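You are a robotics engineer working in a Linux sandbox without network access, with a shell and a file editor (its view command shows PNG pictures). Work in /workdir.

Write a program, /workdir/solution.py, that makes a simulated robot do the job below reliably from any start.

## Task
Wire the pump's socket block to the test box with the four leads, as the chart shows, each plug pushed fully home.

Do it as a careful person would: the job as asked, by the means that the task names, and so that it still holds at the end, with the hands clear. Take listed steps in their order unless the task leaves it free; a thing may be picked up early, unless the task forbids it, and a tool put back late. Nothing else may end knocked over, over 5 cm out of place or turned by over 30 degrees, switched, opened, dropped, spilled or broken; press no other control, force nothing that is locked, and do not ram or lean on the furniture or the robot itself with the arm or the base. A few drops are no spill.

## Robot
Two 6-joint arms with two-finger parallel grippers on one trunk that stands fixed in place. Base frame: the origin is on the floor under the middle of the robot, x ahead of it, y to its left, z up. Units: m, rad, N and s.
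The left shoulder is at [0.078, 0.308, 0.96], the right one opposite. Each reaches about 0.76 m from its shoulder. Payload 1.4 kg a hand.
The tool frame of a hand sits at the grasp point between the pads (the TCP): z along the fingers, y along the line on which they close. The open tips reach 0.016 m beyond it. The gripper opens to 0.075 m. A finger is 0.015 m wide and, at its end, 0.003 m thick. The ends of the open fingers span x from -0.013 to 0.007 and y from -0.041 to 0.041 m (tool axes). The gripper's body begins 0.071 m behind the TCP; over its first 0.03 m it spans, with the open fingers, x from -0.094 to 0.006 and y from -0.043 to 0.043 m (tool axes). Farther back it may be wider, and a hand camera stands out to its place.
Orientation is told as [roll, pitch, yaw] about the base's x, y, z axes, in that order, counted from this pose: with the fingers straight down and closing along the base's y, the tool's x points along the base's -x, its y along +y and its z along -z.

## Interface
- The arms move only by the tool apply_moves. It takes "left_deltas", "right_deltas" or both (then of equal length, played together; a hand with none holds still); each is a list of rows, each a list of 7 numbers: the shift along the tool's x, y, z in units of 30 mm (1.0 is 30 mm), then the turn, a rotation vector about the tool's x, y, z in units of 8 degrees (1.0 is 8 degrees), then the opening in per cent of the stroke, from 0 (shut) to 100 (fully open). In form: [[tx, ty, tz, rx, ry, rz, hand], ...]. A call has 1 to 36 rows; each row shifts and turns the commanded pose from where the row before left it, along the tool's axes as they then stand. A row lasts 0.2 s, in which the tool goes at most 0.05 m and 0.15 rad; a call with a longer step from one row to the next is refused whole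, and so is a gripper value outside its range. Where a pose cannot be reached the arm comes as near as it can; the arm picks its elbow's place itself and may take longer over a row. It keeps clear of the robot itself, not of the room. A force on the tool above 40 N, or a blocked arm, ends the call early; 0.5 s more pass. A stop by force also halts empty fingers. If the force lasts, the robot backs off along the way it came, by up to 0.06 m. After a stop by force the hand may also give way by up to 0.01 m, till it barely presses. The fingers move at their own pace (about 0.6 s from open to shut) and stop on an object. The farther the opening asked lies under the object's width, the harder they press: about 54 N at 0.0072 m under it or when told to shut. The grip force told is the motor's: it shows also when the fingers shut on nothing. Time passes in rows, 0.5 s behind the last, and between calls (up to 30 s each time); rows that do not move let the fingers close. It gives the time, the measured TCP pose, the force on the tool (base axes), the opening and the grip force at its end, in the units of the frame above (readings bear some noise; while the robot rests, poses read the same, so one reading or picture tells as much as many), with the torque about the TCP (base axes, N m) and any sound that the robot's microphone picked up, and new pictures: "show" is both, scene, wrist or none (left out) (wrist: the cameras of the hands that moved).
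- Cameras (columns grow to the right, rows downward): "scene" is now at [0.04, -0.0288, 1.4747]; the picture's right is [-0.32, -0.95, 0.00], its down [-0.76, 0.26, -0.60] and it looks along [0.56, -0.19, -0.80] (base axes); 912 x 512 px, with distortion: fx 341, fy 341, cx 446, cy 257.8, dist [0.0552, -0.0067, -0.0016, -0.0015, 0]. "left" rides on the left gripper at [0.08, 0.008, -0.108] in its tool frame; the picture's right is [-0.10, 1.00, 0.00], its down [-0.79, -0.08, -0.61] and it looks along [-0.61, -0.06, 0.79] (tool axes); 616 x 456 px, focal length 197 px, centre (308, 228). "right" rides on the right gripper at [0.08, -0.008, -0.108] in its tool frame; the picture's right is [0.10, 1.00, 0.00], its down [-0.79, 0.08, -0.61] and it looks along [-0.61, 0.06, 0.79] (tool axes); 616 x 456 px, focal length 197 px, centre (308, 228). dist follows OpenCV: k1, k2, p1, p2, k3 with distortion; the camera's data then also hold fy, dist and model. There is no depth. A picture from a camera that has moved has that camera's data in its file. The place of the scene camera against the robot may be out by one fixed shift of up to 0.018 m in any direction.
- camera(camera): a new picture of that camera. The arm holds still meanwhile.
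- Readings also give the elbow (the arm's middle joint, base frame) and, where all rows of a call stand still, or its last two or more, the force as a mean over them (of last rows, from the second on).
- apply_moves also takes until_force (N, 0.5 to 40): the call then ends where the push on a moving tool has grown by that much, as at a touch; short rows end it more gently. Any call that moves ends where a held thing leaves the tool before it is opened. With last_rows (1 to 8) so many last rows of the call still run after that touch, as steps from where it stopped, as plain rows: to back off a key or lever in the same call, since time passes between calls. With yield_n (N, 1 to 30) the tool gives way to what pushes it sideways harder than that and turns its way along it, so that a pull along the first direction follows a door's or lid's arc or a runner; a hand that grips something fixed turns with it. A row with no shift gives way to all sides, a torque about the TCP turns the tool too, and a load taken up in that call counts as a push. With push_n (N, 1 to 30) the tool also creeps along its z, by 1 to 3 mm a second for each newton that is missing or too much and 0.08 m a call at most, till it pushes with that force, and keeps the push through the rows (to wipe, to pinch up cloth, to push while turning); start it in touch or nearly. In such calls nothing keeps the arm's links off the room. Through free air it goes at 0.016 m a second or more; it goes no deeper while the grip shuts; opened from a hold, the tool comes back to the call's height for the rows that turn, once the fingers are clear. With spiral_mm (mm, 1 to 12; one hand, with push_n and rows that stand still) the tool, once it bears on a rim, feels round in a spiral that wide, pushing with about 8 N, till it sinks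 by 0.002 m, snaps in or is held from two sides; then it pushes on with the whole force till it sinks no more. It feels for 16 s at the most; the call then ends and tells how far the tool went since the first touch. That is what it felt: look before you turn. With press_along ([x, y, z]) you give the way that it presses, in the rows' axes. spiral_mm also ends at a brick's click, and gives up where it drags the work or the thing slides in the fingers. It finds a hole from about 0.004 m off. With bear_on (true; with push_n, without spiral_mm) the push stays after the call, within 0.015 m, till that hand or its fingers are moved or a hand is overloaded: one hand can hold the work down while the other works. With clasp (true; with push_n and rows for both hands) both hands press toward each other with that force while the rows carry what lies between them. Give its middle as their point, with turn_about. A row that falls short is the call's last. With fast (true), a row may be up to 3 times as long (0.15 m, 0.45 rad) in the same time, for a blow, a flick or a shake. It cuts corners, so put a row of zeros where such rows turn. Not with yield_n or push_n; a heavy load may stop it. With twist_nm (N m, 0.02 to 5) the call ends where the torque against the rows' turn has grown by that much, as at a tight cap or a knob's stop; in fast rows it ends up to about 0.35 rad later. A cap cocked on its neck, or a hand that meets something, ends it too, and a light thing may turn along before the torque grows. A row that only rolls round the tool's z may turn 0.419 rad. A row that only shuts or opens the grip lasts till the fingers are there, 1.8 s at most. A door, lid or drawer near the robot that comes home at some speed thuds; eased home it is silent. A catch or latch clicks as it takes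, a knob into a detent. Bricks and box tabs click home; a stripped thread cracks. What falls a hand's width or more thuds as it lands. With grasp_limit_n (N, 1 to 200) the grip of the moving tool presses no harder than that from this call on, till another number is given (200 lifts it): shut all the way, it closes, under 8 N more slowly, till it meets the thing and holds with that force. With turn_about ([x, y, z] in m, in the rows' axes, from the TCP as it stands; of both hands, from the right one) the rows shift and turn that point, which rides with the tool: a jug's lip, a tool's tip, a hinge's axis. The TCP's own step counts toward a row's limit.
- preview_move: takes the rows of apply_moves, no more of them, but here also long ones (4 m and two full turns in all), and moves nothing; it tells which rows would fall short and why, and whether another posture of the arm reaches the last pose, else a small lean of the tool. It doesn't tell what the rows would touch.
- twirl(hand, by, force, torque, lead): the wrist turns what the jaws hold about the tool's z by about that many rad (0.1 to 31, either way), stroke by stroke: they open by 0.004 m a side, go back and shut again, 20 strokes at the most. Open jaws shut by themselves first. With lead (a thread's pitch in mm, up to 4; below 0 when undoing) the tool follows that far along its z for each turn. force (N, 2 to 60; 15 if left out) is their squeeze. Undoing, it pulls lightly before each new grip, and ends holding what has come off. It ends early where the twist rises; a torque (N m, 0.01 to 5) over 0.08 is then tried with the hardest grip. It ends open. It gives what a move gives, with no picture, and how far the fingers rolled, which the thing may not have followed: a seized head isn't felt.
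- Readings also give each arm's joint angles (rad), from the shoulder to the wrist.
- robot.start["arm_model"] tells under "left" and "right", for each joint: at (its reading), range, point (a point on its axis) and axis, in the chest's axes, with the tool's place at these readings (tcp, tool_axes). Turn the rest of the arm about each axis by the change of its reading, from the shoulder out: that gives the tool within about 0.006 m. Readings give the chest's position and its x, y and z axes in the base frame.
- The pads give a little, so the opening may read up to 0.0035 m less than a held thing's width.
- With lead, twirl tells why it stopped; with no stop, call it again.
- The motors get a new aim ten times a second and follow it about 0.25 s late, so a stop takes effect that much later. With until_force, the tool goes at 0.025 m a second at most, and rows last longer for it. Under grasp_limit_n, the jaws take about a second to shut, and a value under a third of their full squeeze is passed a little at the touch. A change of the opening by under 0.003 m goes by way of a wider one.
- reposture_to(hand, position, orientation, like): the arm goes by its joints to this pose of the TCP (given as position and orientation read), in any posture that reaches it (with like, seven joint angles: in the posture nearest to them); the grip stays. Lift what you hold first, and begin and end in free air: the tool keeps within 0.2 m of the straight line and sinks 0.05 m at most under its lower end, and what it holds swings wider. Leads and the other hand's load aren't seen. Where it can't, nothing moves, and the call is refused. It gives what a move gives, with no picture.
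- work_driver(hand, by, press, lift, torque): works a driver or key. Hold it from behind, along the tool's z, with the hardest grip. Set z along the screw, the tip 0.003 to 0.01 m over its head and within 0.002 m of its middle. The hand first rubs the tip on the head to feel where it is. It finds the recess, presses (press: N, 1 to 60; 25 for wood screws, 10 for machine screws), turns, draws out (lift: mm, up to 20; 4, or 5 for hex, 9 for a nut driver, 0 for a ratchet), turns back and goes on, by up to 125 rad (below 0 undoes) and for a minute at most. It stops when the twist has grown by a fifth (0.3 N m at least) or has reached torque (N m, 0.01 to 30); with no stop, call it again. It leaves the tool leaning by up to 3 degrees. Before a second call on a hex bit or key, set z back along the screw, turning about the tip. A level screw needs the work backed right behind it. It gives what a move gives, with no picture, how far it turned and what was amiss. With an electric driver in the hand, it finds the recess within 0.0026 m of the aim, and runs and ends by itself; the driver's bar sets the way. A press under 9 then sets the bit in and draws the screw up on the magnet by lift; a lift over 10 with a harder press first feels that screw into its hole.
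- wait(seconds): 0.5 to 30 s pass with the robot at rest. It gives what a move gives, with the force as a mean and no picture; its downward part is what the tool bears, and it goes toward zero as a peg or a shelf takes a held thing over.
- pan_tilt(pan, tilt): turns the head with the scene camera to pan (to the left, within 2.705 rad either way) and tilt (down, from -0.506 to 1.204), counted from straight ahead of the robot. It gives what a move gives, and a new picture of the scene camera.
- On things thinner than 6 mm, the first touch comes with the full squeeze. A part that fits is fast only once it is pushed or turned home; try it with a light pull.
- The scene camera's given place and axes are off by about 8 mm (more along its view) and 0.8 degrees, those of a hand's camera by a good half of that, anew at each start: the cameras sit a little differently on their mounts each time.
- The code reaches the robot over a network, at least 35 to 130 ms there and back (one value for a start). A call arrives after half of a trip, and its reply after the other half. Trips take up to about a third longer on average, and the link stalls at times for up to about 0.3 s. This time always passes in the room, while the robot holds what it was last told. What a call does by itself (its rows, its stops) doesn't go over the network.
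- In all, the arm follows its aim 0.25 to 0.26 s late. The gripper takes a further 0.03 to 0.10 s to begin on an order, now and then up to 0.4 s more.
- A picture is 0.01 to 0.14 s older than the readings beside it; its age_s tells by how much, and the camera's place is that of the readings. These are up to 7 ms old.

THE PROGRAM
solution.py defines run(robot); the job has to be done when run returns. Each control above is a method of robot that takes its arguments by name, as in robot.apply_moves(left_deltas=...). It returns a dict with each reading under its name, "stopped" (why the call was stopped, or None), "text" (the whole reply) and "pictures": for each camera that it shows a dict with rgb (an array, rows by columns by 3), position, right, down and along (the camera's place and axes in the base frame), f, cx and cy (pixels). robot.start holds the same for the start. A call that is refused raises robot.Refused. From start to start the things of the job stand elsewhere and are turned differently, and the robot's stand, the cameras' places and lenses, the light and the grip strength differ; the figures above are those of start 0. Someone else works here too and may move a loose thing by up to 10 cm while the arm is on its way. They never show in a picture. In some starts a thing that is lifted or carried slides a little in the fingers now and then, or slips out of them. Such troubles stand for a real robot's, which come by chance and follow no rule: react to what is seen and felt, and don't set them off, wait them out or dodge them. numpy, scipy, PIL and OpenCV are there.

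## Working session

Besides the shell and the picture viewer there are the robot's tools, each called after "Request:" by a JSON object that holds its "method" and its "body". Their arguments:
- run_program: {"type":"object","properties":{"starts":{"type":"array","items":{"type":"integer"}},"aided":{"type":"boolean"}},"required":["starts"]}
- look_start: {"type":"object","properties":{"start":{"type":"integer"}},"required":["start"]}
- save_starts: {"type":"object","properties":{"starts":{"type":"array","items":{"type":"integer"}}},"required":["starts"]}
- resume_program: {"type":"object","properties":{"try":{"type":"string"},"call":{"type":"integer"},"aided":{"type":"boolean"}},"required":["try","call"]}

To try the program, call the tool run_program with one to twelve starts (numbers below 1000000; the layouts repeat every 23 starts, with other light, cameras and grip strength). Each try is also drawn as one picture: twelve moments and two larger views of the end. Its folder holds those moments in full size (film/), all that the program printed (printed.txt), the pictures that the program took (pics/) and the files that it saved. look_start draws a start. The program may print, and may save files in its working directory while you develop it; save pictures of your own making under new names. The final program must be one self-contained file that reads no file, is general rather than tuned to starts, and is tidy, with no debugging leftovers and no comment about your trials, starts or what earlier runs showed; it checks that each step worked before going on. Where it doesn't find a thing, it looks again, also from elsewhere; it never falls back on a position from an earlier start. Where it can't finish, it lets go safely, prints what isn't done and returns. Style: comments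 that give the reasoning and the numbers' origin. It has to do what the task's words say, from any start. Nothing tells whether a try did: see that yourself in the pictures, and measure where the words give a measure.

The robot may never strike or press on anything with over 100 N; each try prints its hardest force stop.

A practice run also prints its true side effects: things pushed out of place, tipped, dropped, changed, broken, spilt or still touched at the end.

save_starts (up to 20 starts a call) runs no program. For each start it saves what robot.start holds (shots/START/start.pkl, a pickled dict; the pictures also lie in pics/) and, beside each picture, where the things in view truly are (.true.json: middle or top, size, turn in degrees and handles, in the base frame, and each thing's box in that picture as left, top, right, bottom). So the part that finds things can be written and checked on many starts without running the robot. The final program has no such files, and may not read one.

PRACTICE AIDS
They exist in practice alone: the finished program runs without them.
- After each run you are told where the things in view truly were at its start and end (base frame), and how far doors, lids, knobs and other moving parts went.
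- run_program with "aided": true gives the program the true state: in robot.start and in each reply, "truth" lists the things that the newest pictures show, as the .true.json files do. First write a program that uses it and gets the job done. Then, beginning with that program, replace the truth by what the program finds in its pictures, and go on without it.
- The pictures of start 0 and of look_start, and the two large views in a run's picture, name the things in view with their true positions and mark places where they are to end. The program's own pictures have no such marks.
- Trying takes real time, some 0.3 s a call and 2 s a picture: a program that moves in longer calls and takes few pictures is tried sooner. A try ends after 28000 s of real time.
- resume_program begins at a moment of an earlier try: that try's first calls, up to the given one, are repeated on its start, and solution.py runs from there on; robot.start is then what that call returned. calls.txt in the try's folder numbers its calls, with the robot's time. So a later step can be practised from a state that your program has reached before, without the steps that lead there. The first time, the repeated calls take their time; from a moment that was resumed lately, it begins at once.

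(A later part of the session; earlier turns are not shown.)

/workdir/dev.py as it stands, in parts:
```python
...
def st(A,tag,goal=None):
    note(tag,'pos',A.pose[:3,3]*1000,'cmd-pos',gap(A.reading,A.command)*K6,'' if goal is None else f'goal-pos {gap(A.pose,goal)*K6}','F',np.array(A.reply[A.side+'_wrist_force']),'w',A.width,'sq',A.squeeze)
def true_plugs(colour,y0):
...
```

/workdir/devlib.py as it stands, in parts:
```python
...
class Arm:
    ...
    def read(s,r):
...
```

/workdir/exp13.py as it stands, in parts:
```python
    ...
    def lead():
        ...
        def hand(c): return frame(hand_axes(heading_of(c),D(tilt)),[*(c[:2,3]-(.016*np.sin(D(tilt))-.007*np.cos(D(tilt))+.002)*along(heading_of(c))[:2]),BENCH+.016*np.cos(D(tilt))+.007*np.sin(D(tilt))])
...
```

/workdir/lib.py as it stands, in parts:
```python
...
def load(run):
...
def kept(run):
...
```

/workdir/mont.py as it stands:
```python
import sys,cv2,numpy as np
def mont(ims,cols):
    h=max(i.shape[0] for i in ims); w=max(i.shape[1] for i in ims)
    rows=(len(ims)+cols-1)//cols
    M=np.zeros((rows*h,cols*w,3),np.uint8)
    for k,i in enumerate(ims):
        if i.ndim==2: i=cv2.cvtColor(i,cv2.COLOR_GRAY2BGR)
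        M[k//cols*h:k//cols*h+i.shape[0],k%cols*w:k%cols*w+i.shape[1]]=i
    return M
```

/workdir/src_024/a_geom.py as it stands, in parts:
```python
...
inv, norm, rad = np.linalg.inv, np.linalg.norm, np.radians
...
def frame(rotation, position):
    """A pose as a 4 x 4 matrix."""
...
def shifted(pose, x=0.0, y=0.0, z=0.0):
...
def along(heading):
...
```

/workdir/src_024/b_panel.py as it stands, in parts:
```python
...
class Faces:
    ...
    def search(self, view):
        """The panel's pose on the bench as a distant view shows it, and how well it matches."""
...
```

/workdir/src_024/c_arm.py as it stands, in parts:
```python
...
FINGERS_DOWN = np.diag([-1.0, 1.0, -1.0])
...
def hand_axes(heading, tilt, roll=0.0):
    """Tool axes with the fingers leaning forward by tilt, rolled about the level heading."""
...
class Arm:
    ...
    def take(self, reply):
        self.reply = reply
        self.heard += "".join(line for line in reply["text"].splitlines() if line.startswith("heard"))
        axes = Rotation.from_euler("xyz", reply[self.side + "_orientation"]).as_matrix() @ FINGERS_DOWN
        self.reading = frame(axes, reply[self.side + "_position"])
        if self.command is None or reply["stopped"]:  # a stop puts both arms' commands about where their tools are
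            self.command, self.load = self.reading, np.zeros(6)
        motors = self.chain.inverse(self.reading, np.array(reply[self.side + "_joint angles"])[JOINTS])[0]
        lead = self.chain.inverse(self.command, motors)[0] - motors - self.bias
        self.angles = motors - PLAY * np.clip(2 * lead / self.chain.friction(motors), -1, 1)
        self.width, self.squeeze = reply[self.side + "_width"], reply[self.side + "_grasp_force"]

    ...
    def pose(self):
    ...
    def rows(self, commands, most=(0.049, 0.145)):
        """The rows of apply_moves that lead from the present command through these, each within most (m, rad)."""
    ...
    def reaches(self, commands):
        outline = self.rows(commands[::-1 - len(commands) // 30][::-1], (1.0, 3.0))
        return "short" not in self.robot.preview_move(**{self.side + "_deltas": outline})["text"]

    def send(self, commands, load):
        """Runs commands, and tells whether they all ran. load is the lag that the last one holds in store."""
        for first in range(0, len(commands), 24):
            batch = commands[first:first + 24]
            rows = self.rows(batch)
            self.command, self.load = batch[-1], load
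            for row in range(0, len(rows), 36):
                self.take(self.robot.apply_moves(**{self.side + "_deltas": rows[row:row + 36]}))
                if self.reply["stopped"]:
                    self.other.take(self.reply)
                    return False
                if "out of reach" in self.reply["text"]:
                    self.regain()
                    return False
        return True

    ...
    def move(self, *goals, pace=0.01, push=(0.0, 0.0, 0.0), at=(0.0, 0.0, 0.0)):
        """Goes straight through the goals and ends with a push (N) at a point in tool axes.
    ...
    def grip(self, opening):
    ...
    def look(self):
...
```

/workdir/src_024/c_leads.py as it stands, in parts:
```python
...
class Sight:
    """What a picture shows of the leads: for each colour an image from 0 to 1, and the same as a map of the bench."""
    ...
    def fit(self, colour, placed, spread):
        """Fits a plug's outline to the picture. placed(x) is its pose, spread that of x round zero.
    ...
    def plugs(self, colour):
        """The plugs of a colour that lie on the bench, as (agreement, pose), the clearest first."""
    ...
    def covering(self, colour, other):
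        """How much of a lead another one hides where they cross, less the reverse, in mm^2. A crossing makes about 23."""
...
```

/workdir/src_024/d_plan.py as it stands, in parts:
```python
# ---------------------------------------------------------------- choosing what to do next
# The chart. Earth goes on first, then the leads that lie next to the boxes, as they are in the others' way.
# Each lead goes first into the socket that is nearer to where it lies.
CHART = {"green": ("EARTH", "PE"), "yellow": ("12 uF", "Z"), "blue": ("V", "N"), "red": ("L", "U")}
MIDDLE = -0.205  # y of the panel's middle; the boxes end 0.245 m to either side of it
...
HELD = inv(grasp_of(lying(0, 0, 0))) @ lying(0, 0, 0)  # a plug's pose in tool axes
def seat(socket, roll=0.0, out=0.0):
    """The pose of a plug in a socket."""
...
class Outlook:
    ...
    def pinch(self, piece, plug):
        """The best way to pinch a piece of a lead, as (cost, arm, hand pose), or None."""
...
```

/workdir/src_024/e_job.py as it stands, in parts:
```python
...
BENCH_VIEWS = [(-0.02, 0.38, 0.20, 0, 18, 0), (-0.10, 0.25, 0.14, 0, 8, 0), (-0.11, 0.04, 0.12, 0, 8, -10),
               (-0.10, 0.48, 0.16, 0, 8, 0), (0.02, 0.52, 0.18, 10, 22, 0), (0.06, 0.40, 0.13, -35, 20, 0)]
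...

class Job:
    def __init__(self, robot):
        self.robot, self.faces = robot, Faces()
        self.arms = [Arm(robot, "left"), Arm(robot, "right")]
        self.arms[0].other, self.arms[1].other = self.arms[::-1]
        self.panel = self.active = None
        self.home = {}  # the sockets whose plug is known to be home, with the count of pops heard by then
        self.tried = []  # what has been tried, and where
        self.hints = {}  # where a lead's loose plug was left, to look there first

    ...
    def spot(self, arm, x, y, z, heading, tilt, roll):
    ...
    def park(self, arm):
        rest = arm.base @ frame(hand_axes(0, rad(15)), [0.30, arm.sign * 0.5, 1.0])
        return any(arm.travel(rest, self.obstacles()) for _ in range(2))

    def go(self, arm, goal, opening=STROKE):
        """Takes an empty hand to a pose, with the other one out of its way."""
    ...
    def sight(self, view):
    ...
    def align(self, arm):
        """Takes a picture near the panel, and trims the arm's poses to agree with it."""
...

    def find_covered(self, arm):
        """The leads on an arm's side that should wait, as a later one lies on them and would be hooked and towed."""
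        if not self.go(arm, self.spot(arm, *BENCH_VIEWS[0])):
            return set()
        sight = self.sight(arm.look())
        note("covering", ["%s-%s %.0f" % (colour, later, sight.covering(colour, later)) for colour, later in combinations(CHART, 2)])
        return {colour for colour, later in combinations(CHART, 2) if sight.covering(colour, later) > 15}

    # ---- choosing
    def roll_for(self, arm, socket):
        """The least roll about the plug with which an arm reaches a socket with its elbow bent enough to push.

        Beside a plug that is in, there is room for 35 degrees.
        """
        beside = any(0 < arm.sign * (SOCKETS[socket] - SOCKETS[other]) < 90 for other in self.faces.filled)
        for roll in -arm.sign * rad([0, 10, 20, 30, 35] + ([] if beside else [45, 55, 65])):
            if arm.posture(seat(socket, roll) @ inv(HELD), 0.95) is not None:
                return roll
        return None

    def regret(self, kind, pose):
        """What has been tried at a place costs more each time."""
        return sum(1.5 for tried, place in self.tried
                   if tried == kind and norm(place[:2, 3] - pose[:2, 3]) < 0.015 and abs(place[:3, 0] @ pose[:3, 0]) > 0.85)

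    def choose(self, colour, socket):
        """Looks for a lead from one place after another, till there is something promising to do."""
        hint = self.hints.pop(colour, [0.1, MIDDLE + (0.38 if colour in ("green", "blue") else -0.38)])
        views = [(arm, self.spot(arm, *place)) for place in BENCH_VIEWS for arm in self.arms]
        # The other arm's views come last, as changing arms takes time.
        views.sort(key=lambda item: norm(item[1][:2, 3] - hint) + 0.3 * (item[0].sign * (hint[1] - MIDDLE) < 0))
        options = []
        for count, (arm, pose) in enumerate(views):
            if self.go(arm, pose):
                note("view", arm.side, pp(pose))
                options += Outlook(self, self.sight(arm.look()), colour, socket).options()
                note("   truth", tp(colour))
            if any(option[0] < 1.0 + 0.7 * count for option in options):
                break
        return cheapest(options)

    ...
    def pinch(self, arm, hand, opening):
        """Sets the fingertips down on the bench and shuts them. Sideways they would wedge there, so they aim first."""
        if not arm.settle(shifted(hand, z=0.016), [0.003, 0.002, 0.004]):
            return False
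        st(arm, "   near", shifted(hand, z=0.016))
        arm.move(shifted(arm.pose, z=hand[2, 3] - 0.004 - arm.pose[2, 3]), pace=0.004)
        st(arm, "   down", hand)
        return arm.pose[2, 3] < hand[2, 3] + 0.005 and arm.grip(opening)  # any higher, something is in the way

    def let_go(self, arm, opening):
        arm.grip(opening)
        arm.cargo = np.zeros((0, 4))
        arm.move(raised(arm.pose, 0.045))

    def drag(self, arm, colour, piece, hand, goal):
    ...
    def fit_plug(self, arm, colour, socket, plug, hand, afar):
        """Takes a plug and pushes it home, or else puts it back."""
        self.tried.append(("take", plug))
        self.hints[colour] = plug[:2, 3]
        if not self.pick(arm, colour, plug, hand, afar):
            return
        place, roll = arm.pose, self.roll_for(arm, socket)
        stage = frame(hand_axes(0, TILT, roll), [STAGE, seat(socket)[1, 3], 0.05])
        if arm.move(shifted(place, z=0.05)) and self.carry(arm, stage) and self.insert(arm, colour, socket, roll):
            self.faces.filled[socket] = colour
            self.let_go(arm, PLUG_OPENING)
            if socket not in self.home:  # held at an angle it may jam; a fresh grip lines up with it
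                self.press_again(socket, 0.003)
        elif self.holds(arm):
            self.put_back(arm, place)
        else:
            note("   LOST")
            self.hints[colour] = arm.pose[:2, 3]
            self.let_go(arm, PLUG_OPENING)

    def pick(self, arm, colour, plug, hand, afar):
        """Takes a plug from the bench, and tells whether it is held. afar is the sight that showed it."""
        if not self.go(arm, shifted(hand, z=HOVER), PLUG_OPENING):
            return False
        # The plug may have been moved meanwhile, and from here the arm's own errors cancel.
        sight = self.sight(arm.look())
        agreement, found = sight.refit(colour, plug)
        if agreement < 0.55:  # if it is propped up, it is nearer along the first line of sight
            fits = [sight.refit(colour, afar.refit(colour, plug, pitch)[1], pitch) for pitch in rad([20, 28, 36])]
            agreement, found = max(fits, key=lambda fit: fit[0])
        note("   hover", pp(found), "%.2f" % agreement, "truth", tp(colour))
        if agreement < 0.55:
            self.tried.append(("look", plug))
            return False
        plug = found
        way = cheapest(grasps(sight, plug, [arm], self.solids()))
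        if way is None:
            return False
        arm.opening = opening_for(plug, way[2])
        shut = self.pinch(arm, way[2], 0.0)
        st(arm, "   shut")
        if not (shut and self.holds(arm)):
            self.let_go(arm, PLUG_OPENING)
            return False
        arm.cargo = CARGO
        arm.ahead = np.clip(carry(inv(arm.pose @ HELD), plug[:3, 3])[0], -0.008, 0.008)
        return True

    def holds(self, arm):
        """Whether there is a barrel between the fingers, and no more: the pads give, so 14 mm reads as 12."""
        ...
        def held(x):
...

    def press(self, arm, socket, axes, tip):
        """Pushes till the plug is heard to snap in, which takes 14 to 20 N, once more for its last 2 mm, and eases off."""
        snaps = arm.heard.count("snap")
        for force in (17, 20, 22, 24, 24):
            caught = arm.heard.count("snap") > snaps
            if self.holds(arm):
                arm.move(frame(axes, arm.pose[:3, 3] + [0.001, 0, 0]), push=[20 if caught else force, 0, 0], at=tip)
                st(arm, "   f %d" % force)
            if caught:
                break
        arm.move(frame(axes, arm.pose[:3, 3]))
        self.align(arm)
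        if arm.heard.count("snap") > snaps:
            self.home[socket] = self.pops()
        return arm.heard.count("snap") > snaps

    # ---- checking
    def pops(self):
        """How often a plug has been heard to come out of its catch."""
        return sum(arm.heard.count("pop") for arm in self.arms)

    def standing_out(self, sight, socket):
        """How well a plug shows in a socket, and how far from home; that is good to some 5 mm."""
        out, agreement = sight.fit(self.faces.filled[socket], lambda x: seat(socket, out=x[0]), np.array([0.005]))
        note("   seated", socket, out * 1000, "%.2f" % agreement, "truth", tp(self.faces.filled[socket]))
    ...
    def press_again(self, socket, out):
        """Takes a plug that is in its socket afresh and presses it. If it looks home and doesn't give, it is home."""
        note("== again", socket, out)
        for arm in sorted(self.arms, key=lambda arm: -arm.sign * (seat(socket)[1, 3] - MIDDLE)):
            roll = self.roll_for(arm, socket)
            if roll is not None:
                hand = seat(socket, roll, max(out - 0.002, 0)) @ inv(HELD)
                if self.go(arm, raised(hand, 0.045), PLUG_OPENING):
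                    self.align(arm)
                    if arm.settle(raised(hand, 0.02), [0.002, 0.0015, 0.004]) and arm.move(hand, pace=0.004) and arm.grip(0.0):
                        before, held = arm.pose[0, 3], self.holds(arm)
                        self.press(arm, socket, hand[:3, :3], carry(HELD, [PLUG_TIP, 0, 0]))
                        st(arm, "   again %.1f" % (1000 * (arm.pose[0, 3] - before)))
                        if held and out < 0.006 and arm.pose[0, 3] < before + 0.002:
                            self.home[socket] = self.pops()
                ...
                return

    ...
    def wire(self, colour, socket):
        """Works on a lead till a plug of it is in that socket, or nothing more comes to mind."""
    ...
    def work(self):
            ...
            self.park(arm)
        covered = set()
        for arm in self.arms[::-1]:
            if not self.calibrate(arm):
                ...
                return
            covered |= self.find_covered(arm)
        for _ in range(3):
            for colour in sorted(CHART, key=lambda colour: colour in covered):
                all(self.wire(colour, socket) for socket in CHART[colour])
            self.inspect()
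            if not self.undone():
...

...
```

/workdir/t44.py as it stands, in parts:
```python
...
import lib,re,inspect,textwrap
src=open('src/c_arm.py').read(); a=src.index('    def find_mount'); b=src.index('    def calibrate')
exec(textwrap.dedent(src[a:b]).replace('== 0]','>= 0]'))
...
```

View /workdir/v/a.png

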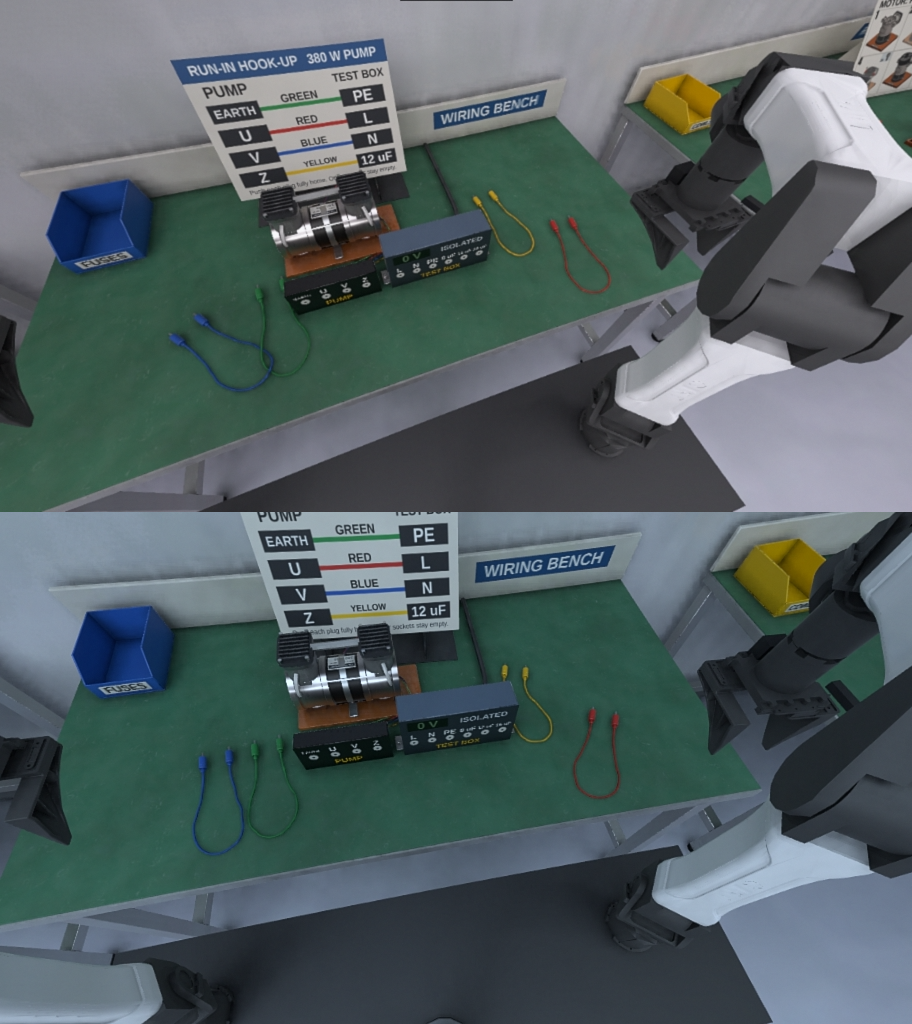

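```bash
cd /workdir; cat > t57.py <<'E'
from lib import *
import re
out=[]
for d in sorted(sum([glob.glob(f'runs/{a}*') for a in sys.argv[1:]],[])):
    L=load(d[5:]); N=open(d+'/notes.txt').read().split('\n'); cur=''
    for i,l in enumerate(N):
        m=re.match(r'\d+ == (.*)',l)
        if m: cur=m.group(1)[:14]
        if ' pressed [' in l:
            al=np.array(re.search(r'\[(.*)\]',N[i-1]).group(1).split(),float)
            j=max(k for k in range(i) if re.match(r'\d+\s+f \d+ pos',N[k])); n=int(N[j].split()[0])
            pos=np.array(re.search(r'\[(.*?)\]',N[j]).group(1).split(),float)
            side='left' if 'left_deltas' in L[n][1] else 'right'; r=L[n][2]
            R=Rotation.from_euler('xyz',r[side+'_orientation']).as_matrix()@FINGERS_DOWN
            roll=np.degrees(np.arctan2(R[2,1],R[1,1]))
            k8=max(k for k in range(i) if ' 8 N ' in N[k]); rel=re.search(r'rel \((\S+?),',N[k8])
            f=any('outside' in x for x in N[k8:i])
            if abs(roll)>27 and pos[1]<-190: out.append((round(roll),d[5:],cur,side,round(pos[0]+al[0],1),rel and rel.group(1),'FOUL' if f else '',l.split('pressed')[1]))
for o in sorted(out): print(*o)
E
python3 t57.py 022 023 024; python3 t55.py 022 023 | grep -E "24:[^ ]+ 24:" | cut -c1-140
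```

```text
-48 022_start16 green PE left -28.6 4.1 FOUL  [13.8  0.5 -1.1] True
-48 024_start39 green PE left -27.9 3.9   [13.7  0.3 -3. ] True
-47 024_start42 green PE left -25.1 1.6 FOUL  [12.5  0.3 -0.8] True
-34 022_start16 blue N left -32.3 16.4   [ 9.4  0.7 -3.5] False
-33 022_start4 green PE left -23.9 5.7   [13.7  0.3 -3.6] True
-33 024_start39 blue N left -25.4 16.4   [13.9  0.5 -0.1] True
-32 023_start24 green PE left -21.0 2.3   [13.3  0.8 -4.4] True
-32 023_start27 green PE left -31.1 6.2   [13.7  0.4 -2.3] True
-31 022_start1 green PE left -20.2 1.8   [13.8  0.5 -1.8] True
022_start12 green EARTH 17:+0.0B5 20:+0.4B10 22:+0.7B11 24:+0.4B12 24:+1.0B12 | pressed [ 7.2  0.6 -6.7] False
022_start12 red L 17:+0.0 20:+2.2 22:+3.3 24:+2.7SB2 24:+2.7B9 | pressed [12.9  0.   2.2] True
022_start12 red U 17:+0.0B4 20:+0.3B7 22:+7.0 24:+0.7B2 24:+0.5B9 | pressed [  1.9 -18.2 -19.9] False
022_start12 red U 17:+0.0B4 20:+5.2 22:+0.5B2 24:+6.7 24:+0.9B2 | pressed [  0.9 -17.1 -13.8] False
022_start12 red U 17:+0.0 20:-2.9B2 22:-2.9B8 24:+4.2 24:+0.7SB2 | pressed [12.9 -0.1 -0.6] True
022_start16 blue V 17:+0.0 20:+3.7 22:+4.6 24:+5.3 24:+1.1B2 | pressed [12.3  0.1  3.6] False
022_start16 blue N 17:+0.0 20:-4.2B2 22:-4.5B8 24:-3.4B8 24:-3.6B8 | pressed [ 9.4  0.7 -3.5] False
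022_start16 again V 0.0016 17:+0.0 20:+0.8 22:+1.8 24:+2.7 24:-3.2B2 | again 0.6 pos [-24.6 -89.7  12.8
023_start13 yellow 12 uF 17:+0.0B5 20:+2.0B10 22:+2.2B12 24:+6.3SB13 24:+6.5B11 | pressed [13.4 -1.5 -0.4] True
023_start13 blue N 17:+0.0 20:+2.7 22:+4.3 24:-0.8B2 24:-0.9B9 | pressed [8.9 1.4 3.4] False
023_start21 red U 17:+0.0B5 20:+0.9B10 22:+2.5B11 24:+5.2B12 24:+6.7SB12 | pressed [13.   1.3  3.1] True
023_start29 red U 17:+0.0 20:+1.4 22:+1.9 24:+3.1 24:+3.4 | pressed [ 7.6 -0.3 -0.7] False
023_start9 blue N 17:+0.0 20:-0.1B2h 22:+4.8 24:+0.9B2h 24:+5.3 | pressed [6.6 0.4 2.7] False
```

```bash
cd /workdir; python3 - <<'E'
from lib import *
import re,collections
C=collections.Counter(); ex={}
for f in sorted(glob.glob('runs/*/log.pkl')):
    try: L=load(f.split('/')[1])
    except Exception as e: continue
    for i,x in enumerate(L):
        try: n,kw,r=x
        except Exception: continue
        if not isinstance(r,dict) or n=='preview_move': continue
        for l in r.get('text','').split('\n'):
            if re.match(r'(time|left_|right_|chest|head|stops so|left joints|right joints)',l): continue
            k=re.sub(r'-?[\d.]+','#',l).replace('left','S').replace('right','S')[:230]; C[k]+=1; ex.setdefault(k,(f,i,bool(r.get('stopped'))))
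for k,v in C.most_common(40): print(v,k,ex[k])
E
```

```text
5351 taken ('runs/005_start0/log.pkl', 7, False)
356 heard: snap ('runs/012_start0/log.pkl', 179, True)
310 stopped in row # (S hand): the arm was blocked; the commanded pose is now the measured one ('runs/010_start0/log.pkl', 57, True)
37 S hand out of reach, approached as far as the arm can: row # (row #: joint # at its end (# is at the shoulder); short by # m and # rad) ('runs/007_start0/log.pkl', 43, False)
7 stopped in row # (S hand): the arm was blocked (hand on something outside); the commanded pose is now the measured one ('runs/007_start0/log.pkl', 37, True)
7 heard: thud ('runs/023_start8/log.pkl', 144, False)
6 S hand out of reach, approached as far as the arm can: row # (row #: the arm would meet the robot's body; short by # m and # rad) ('runs/016_start2/log.pkl', 72, False)
5 stopped in row # (S hand): the force on the tool passed its limit at # N (the readings are from after the stop); the commanded pose is now the measured one ('runs/016_start8/log.pkl', 134, True)
4 the S tool went since the first touch: [#, #, #] ('runs/010_start0/log.pkl', 39, False)
3 S hand out of reach, approached as far as the arm can: row # (row #: the arm would meet the other arm; short by # m and # rad) ('runs/005_start0/log.pkl', 32, False)
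2 heard: pop ('runs/013_start0/log.pkl', 57, False)
2 S hand out of reach, approached as far as the arm can: row # (row #: the arm can't take that pose from this posture; short by # m and # rad) ('runs/016_start4/log.pkl', 145, False)
2 stopped in row # (S hand): the held thing S the tool; the commanded pose is now the measured one ('runs/021_start18/log.pkl', 370, True)
1 stopped in row # (S hand): it sank and bears again, or is held from two sides; the commanded pose is now the measured one ('runs/010_start0/log.pkl', 69, True)
1 stopped in row # (S hand): the force on the tool changed by as much as was asked; the commanded pose now lies on the row's line, as far along as the tool got ('runs/017_start2/log.pkl', 65, True)
```

```bash
cd /workdir
python3 - <<'E'
import re
def sub(f,a,b,n=1):
    s=open(f).read(); assert s.count(a)==n,(f,a,s.count(a)); open(f,'w').write(s.replace(a,b))
J='src/e_job.py'
sub(J,'''        rest = arm.base @ frame(hand_axes(0, rad(15)), [0.30, arm.sign * 0.5, 1.0])
        return any(''','''        """Takes a hand up beside the trunk, out of the other one's way."""
        rest, arm.trim = arm.base @ frame(hand_axes(0, rad(15)), [0.30, arm.sign * 0.5, 1.0]), np.eye(4)
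        return any(''')
s=open(J).read()
a=s.index('    def find_covered'); b=s.index('    # ---- choosing')
s=s[:a]+'''    # ---- choosing
    def line_up(self, sights):
        """The leads in the order of work, each with its sockets. sights show the bench's left (1) and right (-1).

        A lead goes first into the socket on its own side. It waits if a later one lies on it, as
        that one would be hooked and towed along.
        """
        order = []
        for colour, sockets in CHART.items():
            clearest = {side: max([0] + [fit[0] for fit in sight.plugs(colour)]) for side, sight in sights.items()}
            side = max(clearest, key=clearest.get, default=1)
            note("side", colour, clearest)
            self.hints[colour] = [0.1, MIDDLE + side * 0.38]
            order.append((colour, sockets[::side]))
        covered = {colour for colour, later in combinations(CHART, 2)
                   if any(sight.covering(colour, later) > 15 for sight in sights.values())}
        note("covered", covered)
        return sorted(order, key=lambda lead: lead[0] in covered)

'''+s[b+len('    # ---- choosing\n'):]
open(J,'w').write(s)
sub(J,'''        hint = self.hints.pop(colour, [0.1, MIDDLE + (0.38 if colour in ("green", "blue") else -0.38)])
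''','''        hint = self.hints[colour]
''')
sub(J,'''        st(arm, "   down", hand)
        return arm.pose[2, 3] < hand[2, 3] + 0.005 and arm.grip(opening)  # any higher, something is in the way
''','''        st(arm, "   down", hand)
        if arm.pose[2, 3] > hand[2, 3] + 0.005:  # something is in the way
            return False
        if arm.force[2] > 9:  # where the arm is stiff, the tips press so hard that they would jam as they shut
            arm.send([shifted(arm.command, z=0.003)] * 2, arm.load)
            st(arm, "   eased", hand)
        return arm.grip(opening)
''')
sub(J,'''        self.hints[colour] = plug[:2, 3]
        if not self.pick(arm, colour, plug, hand, afar):
            return
        place, roll = arm.pose, self.roll_for(arm, socket)
        stage =''','''        self.hints[colour], roll = plug[:2, 3], self.roll_for(arm, socket)
        if not self.pick(arm, colour, plug, hand, afar, setback(roll)):
            return
        place, stage = arm.pose,''')
sub(J,'''self.press_again(socket, 0.003)''','''self.press_again(socket, 0.006)''')
sub(J,'''    def pick(self, arm, colour, plug, hand, afar):
        """Takes a plug from the bench, and tells whether it is held. afar is the sight that showed it."""''',
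'''    def pick(self, arm, colour, plug, hand, afar, back):
        """Takes a plug from the bench, by back nearer its tail, and tells whether it is held. afar showed it first."""''')
sub(J,'''        shut = self.pinch(arm, way[2], 0.0)''','''        shut = self.pinch(arm, shifted(way[2], *-back * plug[:3, 0]), 0.0)''')
s=open(J).read()
a=s.index('    def press(self'); b=s.index('    # ---- checking')
s=s[:a]+'''    def press(self, arm, socket, axes, tip):
        """Pushes till the plug is heard to snap in, which takes 14 to 20 N, then on for its last 2 mm, and eases off."""
        snaps = arm.heard.count("snap")

        def snapped():
            return arm.heard.count("snap") > snaps

        def push(force):
            ran = self.holds(arm) and arm.move(shifted(frame(axes, arm.pose[:3, 3]), x=0.001), push=[force, 0, 0], at=tip)
            st(arm, "   f %d" % force)
            return ran

        for force in (17, 20, 22, 24, 24):
            if not snapped():
                push(force)
        # The robot may take the last push for a blocked arm and cut it short; then it is made again.
        # It doesn't count if the hand itself bears on the box.
        if snapped() and (push(20) or push(22) or "hand on" not in arm.reply["text"]):
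            self.home[socket] = self.pops()
        arm.move(frame(axes, arm.pose[:3, 3]))
        self.align(arm)
        return snapped()

'''+s[b:]
open(J,'w').write(s)
sub(J,'''hand = seat(socket, roll, max(out - 0.002, 0)) @ inv(HELD)''','''hand = seat(socket, roll, max(out - 0.002, 0) + setback(roll)) @ inv(HELD)''')
sub(J,'''class Job:
''','''def setback(roll):
    """Rolled far over, the hand's body comes down in front of the test box; so it holds the plug farther back."""
    return 0.004 if abs(roll) > rad(40) else 0.0


class Job:
''')
sub(J,'''        covered = set()
''','''        sights = {}
''')
sub(J,'''            covered |= self.find_covered(arm)
        for _ in range(3):
            for colour in sorted(CHART, key=lambda colour: colour in covered):
                all(self.wire(colour, socket) for socket in CHART[colour])
''','''            if self.go(arm, self.spot(arm, *BENCH_VIEWS[0])):
                sights[arm.sign] = self.sight(arm.look())
        order = self.line_up(sights)
        for _ in range(3):
            for colour, (first, second) in order:
                if self.wire(colour, first):
                    self.wire(colour, second)
''')
sub('src/d_plan.py','''# The chart. Earth goes on first, then the leads that lie next to the boxes, as they are in the others' way.
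# Each lead goes first into the socket that is nearer to where it lies.
CHART = {"green": ("EARTH", "PE"), "yellow": ("12 uF", "Z"), "blue": ("V", "N"), "red": ("L", "U")}''',
'''# What the hook-up chart for this pump says: each lead's socket on the pump and on the test box. Earth goes on first.
CHART = {"green": ("EARTH", "PE"), "yellow": ("Z", "12 uF"), "blue": ("V", "N"), "red": ("U", "L")}''')
A='src/c_arm.py'
sub(A,'''        self.width, self.squeeze = reply[self.side + "_width"], reply[self.side + "_grasp_force"]''','''        self.width, self.force = reply[self.side + "_width"], reply[self.side + "_wrist_force"]''')
sub(A,'''            rows = self.rows(batch)
            self.command, self.load = batch[-1], load
            for row in range(0, len(rows), 36):
                self.take(self.robot.apply_moves(**{self.side + "_deltas": rows[row:row + 36]}))
''','''            rows = self.rows(batch)
            for row in range(0, len(rows), 36):
                reply = self.robot.apply_moves(**{self.side + "_deltas": rows[row:row + 36]})
                self.command, self.load = batch[-1], load
                self.take(reply)
''')
sub('dev.py',",'sq',A.squeeze","")
E
cat > t58.py <<'E'
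from lib import *
def note(*a): pass
for d in sorted(sum([glob.glob(f'runs/{a}*') for a in sys.argv[1:]],[])):
    K=[k for k in kept(d[5:]) if k[1].startswith('find_covered')]
    S={k[2]:Sight(k[3],[]) for k in K}
    print(d[5:],' '.join('%s %.2f/%.2f'%(c,*[max([0]+[f[0] for f in S[s].plugs(c)]) for s in('left','right')]) for c in CHART),flush=True)
E
python3 t58.py 022 023 024
```

```text
022_start1 green 0.78/0.00 yellow 0.00/0.84 blue 0.85/0.00 red 0.00/0.89
022_start10 green 0.81/0.00 yellow 0.00/0.88 blue 0.84/0.00 red 0.00/0.84
022_start11 green 0.80/0.00 yellow 0.00/0.85 blue 0.80/0.00 red 0.00/0.87
022_start12 green 0.79/0.00 yellow 0.00/0.84 blue 0.88/0.00 red 0.00/0.85
022_start14 green 0.81/0.00 yellow 0.00/0.86 blue 0.84/0.00 red 0.00/0.87Traceback (most recent call last):
  File "/workdir/t58.py", line 6, in <module>
    print(d[5:],' '.join('%s %.2f/%.2f'%(c,*[max([0]+[f[0] for f in S[s].plugs(c)]) for s in('left','right')]) for c in CHART),flush=True)
                ~~~~~~~~^^^^^^^^^^^^^^^^^^^^^^^^^^^^^^^^^^^^^^^^^^^^^^^^^^^^^^^^^^^^^^^^^^^^^^^^^^^^^^^^^^^^^^^^^^^^^^^^^^^^^^
  File "/workdir/t58.py", line 6, in <genexpr>
    print(d[5:],' '.join('%s %.2f/%.2f'%(c,*[max([0]+[f[0] for f in S[s].plugs(c)]) for s in('left','right')]) for c in CHART),flush=True)
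                                                                    ~^^^
KeyError: 'right'
```

```bash
cd /workdir; head -12 runs/022_start16/notes.txt | cut -c1-200; sed -n 28,48p runs/022_start16/calls.txt | cut -c1-200; python3 - <<'E'
from lib import *
for d in sorted(glob.glob('runs/02[234]*')):
    K=[k for k in kept(d[5:]) if k[1].startswith('find_covered')]
    if len(K)!=2: print(d,[k[2] for k in K])
L=load('022_start16')
for i,(n,kw,r) in enumerate(L[:60]):
    if n=='preview_move' and 'short' in r['text']: print(i,r['text'][:400])
E
```

```text
0 match 0.68
31 right n 8 [ 16.4 -13.8   0.3  -4.2  -6.6  -2.7  -9.5 -10.7   4.6 -38.9 -41.3  -6.    2.1  -0.2   3.3] [-1.   3.6  1.3  0.2 -0.3  0.1]
60 left n 8 [  8.    4.4  -1.5   9.5   0.1  -3.7   1.7 -22.2  15.5   0.6  32.6 -35.    9.3  -1.5  -3.2] [-2.   8.1  3.   0.9 -0.4  0. ]
63 covering ['green-yellow 0', 'green-blue 0', 'green-red 0', 'yellow-blue 0', 'yellow-red 0', 'blue-red 0']
63 == green EARTH
65 view left (60,195,130 h-35)
66    seen green (186,80,-38 h15) 0.78 38 doubt 0.0
66    seen green (168,130,-38 h19) 0.74 38 doubt 0.0
66    seen green (137,68,-38 h-169) 0.49 5 doubt 4.6
66    orders [4.2 4.8] [inf 1.3] []
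66    drag 1.1 (-32,99,-25 h-95) (-74,201,-25 h-95) -> (106,144,-38 h-20)
66    truth (176,125,-38 h19 t90) (193,74,-38 h19 t90)
28 38.4 s camera
29 39.2 s preview_move
30 42.9 s apply_moves
31 43.1 s camera
32 43.9 s preview_move
33 46.8 s apply_moves
34 47.0 s preview_move
35 52.4 s apply_moves
36 52.5 s camera
37 53.1 s preview_move
38 55.4 s apply_moves
39 55.5 s camera
40 56.2 s preview_move
41 58.6 s apply_moves
42 58.8 s camera
43 59.5 s preview_move
44 61.6 s apply_moves
45 61.7 s camera
46 62.5 s preview_move
47 64.4 s apply_moves
48 64.5 s camera
runs/022_start16 ['left']
runs/024_start39 ['left']
```

```bash
cd /workdir; python3 - <<'E'
def sub(f,a,b,n=1):
    s=open(f).read(); assert s.count(a)==n,(f,a,s.count(a)); open(f,'w').write(s.replace(a,b))
sub('src/e_job.py','''            if self.go(arm, self.spot(arm, *BENCH_VIEWS[0])):
                sights''','''            if any(self.go(arm, self.spot(arm, *place)) for place in BENCH_VIEWS):
                sights''')
sub('t58.py',"for s in('left','right')])","if s in S else -1 for s in('left','right')])")
E
python3 t58.py 022 023 024 | awk '{print}' | cut -c1-100; python3 - <<'E'
from lib import *
def note(*a): pass
K=[k for k in kept('022_start16') if k[1].startswith('choose') and k[2]=='right'][:1]
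for k in K:
    S=Sight(k[3],[]); print(k[0],k[4][:3,3],[(c,round(max([0]+[f[0] for f in S.plugs(c)]),2)) for c in CHART])
E
```

```text
022_start1 green 0.78/0.00 yellow 0.00/0.84 blue 0.85/0.00 red 0.00/0.89
022_start10 green 0.81/0.00 yellow 0.00/0.88 blue 0.84/0.00 red 0.00/0.84
022_start11 green 0.80/0.00 yellow 0.00/0.85 blue 0.80/0.00 red 0.00/0.87
022_start12 green 0.79/0.00 yellow 0.00/0.84 blue 0.88/0.00 red 0.00/0.85
022_start14 green 0.81/0.00 yellow 0.00/0.86 blue 0.84/0.00 red 0.00/0.87
022_start16 green 0.80/-1.00 yellow 0.00/-1.00 blue 0.87/-1.00 red 0.00/-1.00
022_start17 green 0.80/0.00 yellow 0.00/0.85 blue 0.86/0.00 red 0.00/0.85
022_start3 green 0.76/0.00 yellow 0.00/0.85 blue 0.86/0.00 red 0.00/0.86
022_start4 green 0.85/0.00 yellow 0.00/0.87 blue 0.84/0.00 red 0.00/0.86
022_start41 green 0.83/0.00 yellow 0.00/0.84 blue 0.85/0.00 red 0.00/0.86
022_start6 green 0.77/0.00 yellow 0.00/0.84 blue 0.85/0.00 red 0.00/0.84
022_start7 green 0.77/0.00 yellow 0.00/0.88 blue 0.86/0.00 red 0.00/0.70
023_start13 green 0.78/0.00 yellow 0.00/0.88 blue 0.87/0.00 red 0.00/0.87
023_start15 green 0.81/0.00 yellow 0.00/0.83 blue 0.88/0.00 red 0.00/0.88
023_start20 green 0.81/0.00 yellow 0.00/0.86 blue 0.84/0.00 red 0.00/0.90
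023_start21 green 0.80/0.00 yellow 0.00/0.86 blue 0.87/0.00 red 0.00/0.86
023_start22 green 0.83/0.00 yellow 0.00/0.86 blue 0.86/0.00 red 0.00/0.86
023_start24 green 0.80/0.00 yellow 0.00/0.83 blue 0.82/0.00 red 0.00/0.87
023_start26 green 0.76/0.00 yellow 0.00/0.87 blue 0.87/0.00 red 0.00/0.86
023_start27 green 0.82/0.00 yellow 0.00/0.87 blue 0.84/0.00 red 0.00/0.86
023_start28 green 0.81/0.00 yellow 0.00/0.86 blue 0.83/0.00 red 0.00/0.89
023_start29 green 0.80/0.00 yellow 0.00/0.85 blue 0.86/0.00 red 0.00/0.84
023_start8 green 0.81/0.00 yellow 0.00/0.86 blue 0.88/0.00 red 0.00/0.86
023_start9 green 0.79/0.00 yellow 0.00/0.86 blue 0.85/0.00 red 0.00/0.89
024_start31 green 0.80/0.00 yellow 0.00/0.86 blue 0.88/0.00 red 0.00/0.85
024_start32 green 0.80/0.00 yellow 0.00/0.84 blue 0.85/0.00 red 0.00/0.88
024_start34 green 0.81/0.00 yellow 0.00/0.84 blue 0.85/0.00 red 0.00/0.87
024_start35 green 0.79/0.00 yellow 0.00/0.84 blue 0.87/0.00 red 0.00/0.86
024_start36 green 0.81/0.00 yellow 0.00/0.88 blue 0.86/0.00 red 0.00/0.87
024_start37 green 0.82/0.00 yellow 0.00/0.87 blue 0.84/0.00 red 0.00/0.89
024_start38 green 0.82/0.00 yellow 0.00/0.86 blue 0.89/0.00 red 0.00/0.89
024_start39 green 0.80/-1.00 yellow 0.00/-1.00 blue 0.88/-1.00 red 0.00/-1.00
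024_start40 green 0.80/0.00 yellow 0.00/0.87 blue 0.87/0.00 red 0.00/0.86
024_start42 green 0.82/0.00 yellow 0.00/0.86 blue 0.84/0.00 red 0.00/0.87
024_start43 green 0.81/0.00 yellow 0.00/0.86 blue 0.85/0.00 red 0.00/0.89
024_start44 green 0.78/0.00 yellow 0.00/0.88 blue 0.87/0.00 red 0.00/0.88
180 [-0.1  -0.46  0.14] [('green', np.float64(0.41)), ('yellow', np.float64(0.85)), ('blue', 0), ('red', np.float64(0.87))]
```

```bash
cd /workdir; cat > final.sh <<'E'
#!/bin/bash
# builds the self-contained program without the dev lines
cd /workdir; cat src/[a-y]_*.py | grep -vE '^\s*(note|st)\(' > ${1:-solution.py}; python3 -c "import ast;ast.parse(open('${1:-solution.py}').read())"
E
chmod +x final.sh; ./final.sh v/final.py; awk 'length>120{print FILENAME":"FNR": "length}' v/final.py | wc -l; for f in src/*.py; do grep -nvE '^\s*(note|st)\(' $f | awk -v f=$f -F: '{l=$0; sub(/^[0-9]+:/,"",l); if(length(l)>120) print f":"$1": "l}'; done; wc v/final.py
```

```text
38
src/b_panel.py:130:                 return np.r_[softened((view.pixels(model, nudged(guess, x)) - seen) / noise), x[:3] / shift, x[3:] / tilt]
src/b_room.py:28:         xs, ys = np.linspace(np.interp(z, levels, fronts), 0.007, 7), np.linspace(-1, 1, 7) * np.interp(z, levels, halves)
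src/b_room.py:36:     out = np.array([np.maximum(boxes[:, 0] - x, x - boxes[:, 1]), np.maximum(boxes[:, 2] - y, y - boxes[:, 3]), z - boxes[:, 4]])
src/c_arm.py:155:         position, orientation, like = (self.reply[self.side + name] for name in ("_position", "_orientation", "_joint angles"))
src/c_arm.py:170:         least = np.minimum(clearances(self.pose, balls, boxes), clearances(goal, balls, boxes)).clip(None, 0.015) - 0.003
src/c_arm.py:176:                 angles = angles + (end - angles) * min(1, np.clip(1.5 * rooms.min(), 0.025, 0.08) / np.abs(end - angles).max())
src/c_arm.py:184:             poses = [shifted(pose, x=-back, z=rise) for back, rise in product((0.0, 0.06, 0.12, -0.06), (0.02, 0.06, 0.11, 0.17))]
src/c_arm.py:222:             commands.append(self.chain.forward(angles + lead + self.bias + self.load + (load - self.load) * i / len(path))[0])
src/c_leads.py:12: PLUG_RINGS = np.array([np.r_[RING * radius + [back, 0, 0], RING * radius + [front, 0, 0]] for back, front, radius in PLUG_PARTS])
src/c_leads.py:23:     height = max(radius * np.cos(pitch) + ahead * np.sin(pitch) for radius, ahead in ((PLUG_RADIUS, 0.018), (0.002, PLUG_TIP)))
src/c_leads.py:67:         grid = np.dstack([self.corner[0] + rows * CELL, self.corner[1] + columns * CELL, np.full(rows.shape, BENCH + 0.005)])
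src/c_leads.py:70:         tall = [np.array(list(product(box[:2], box[2:4], (BENCH, box[4])))) for box in FIXTURES if box[4] > BENCH + 0.012]
src/c_leads.py:138:                 if not any((np.abs(carry(inv(other), pose[:3, 3])[:2]) < [0.034, 0.009]).all() for _, other in found[:i])]
src/c_leads.py:156:         """How far to its left a piece of a lead really is, within 25 mm, or None. Of several strands the nearest counts."""
src/c_leads.py:165:         """Where on the maps a cable passes, also where it is hidden: it shows within 7 to 15 mm on two opposite sides."""
src/c_leads.py:169:             ray = (rows * x + columns * y > 4.5) & (np.hypot(rows, columns) < 10) & (np.abs(columns * x - rows * y) < 0.8)
src/c_leads.py:174:         """How much of a lead another one hides where they cross, less the reverse, in mm^2. A crossing makes about 23."""
src/c_leads.py:175:         return (self.maps[other] - self.maps[colour])[self.passing(colour) & self.passing(other)].sum() * (CELL / MM) ** 2
src/c_leads.py:184:             leads = np.max([self.view.sample(image, points) for colour, image in self.images.items() if colour != ignored], axis=0)
src/d_plan.py:104:         self.takes = [cheapest(grasps(sight, end.plug, self.able if end.seen else [], self.solids), (np.inf, None, None))
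src/d_plan.py:106:         self.takes = [(cost + job.regret("take", end.plug), arm, hand) for end, (cost, arm, hand) in zip(self.ends, self.takes)]
src/d_plan.py:119:             start, on = self.sight.ground(carry(self.seated[0], [[-SLEEVE - 0.008, 0, 0], [-SLEEVE - 0.025, 0, -0.003]]))
src/d_plan.py:121:             line = self.sight.trace(self.colour, lying(*(start + SLEEVE * facing)[:2], np.arctan2(facing[1], facing[0])))
src/d_plan.py:133:         """The cost of a plug that can't be taken: more than a drag, and the more the farther it is from a good place."""
src/d_plan.py:148:                                  + 5 * max(-0.05 - plug[0, 3], 0) + self.sight.crowding(hand, 0.015, 0.018, None, self.colour))
src/d_plan.py:186:         """Ways to drag the lead, as (cost, arm, piece, hand at the pinch and at the end). The piece may be a plug itself."""
src/d_plan.py:194:                     # Near its plug the cable is turned along the way, so that the plug trails straight; a plug is turned ahead.
src/d_plan.py:199:                             all(norm(held[:2, 3] - plug[:2, 3]) < CABLE_LENGTH - length - 0.02 for plug in self.seated)):
src/d_plan.py:215:                 yield doubt + extra + order - min(orders), self.job.fit_plug, (arm, self.colour, self.socket, end.plug, hand, self.sight)
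src/d_plan.py:220:                 if all(clearances(pose, balls, self.solids).min() > 0.004 for pose in path) and arm.posture(goal, 0.7) is not None:
src/e_job.py:148:                    if tried == kind and norm(place[:2, 3] - pose[:2, 3]) < 0.015 and abs(place[:3, 0] @ pose[:3, 0]) > 0.85)
src/e_job.py:205:                 if not arm.move(shifted(arm.pose, z=pose[2, 3] - arm.pose[2, 3]), pose) or norm(gap(arm.pose, pose)[:3]) > 0.015:
src/e_job.py:335:                 if where()[0] > face + 0.002 or where()[2] < -span or (height < span - 0.002 and where()[2] > height - 0.0005):
src/e_job.py:349:         """Pushes till the plug is heard to snap in, which takes 14 to 20 N, then on for its last 2 mm, and eases off."""
src/e_job.py:356:             ran = self.holds(arm) and arm.move(shifted(frame(axes, arm.pose[:3, 3]), x=0.001), push=[force, 0, 0], at=tip)
src/e_job.py:391:                     if arm.settle(raised(hand, 0.02), [0.002, 0.0015, 0.004]) and arm.move(hand, pace=0.004) and arm.grip(0.0):
src/e_job.py:401:         """Looks at the plugs from both sides. One that is gone is forgotten; one that may not be home is pressed again."""
src/e_job.py:413:         return [(colour, socket) for colour in CHART for socket in CHART[colour] if self.home.get(socket) != self.pops()]
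 1469 10231 79498 v/final.py
```

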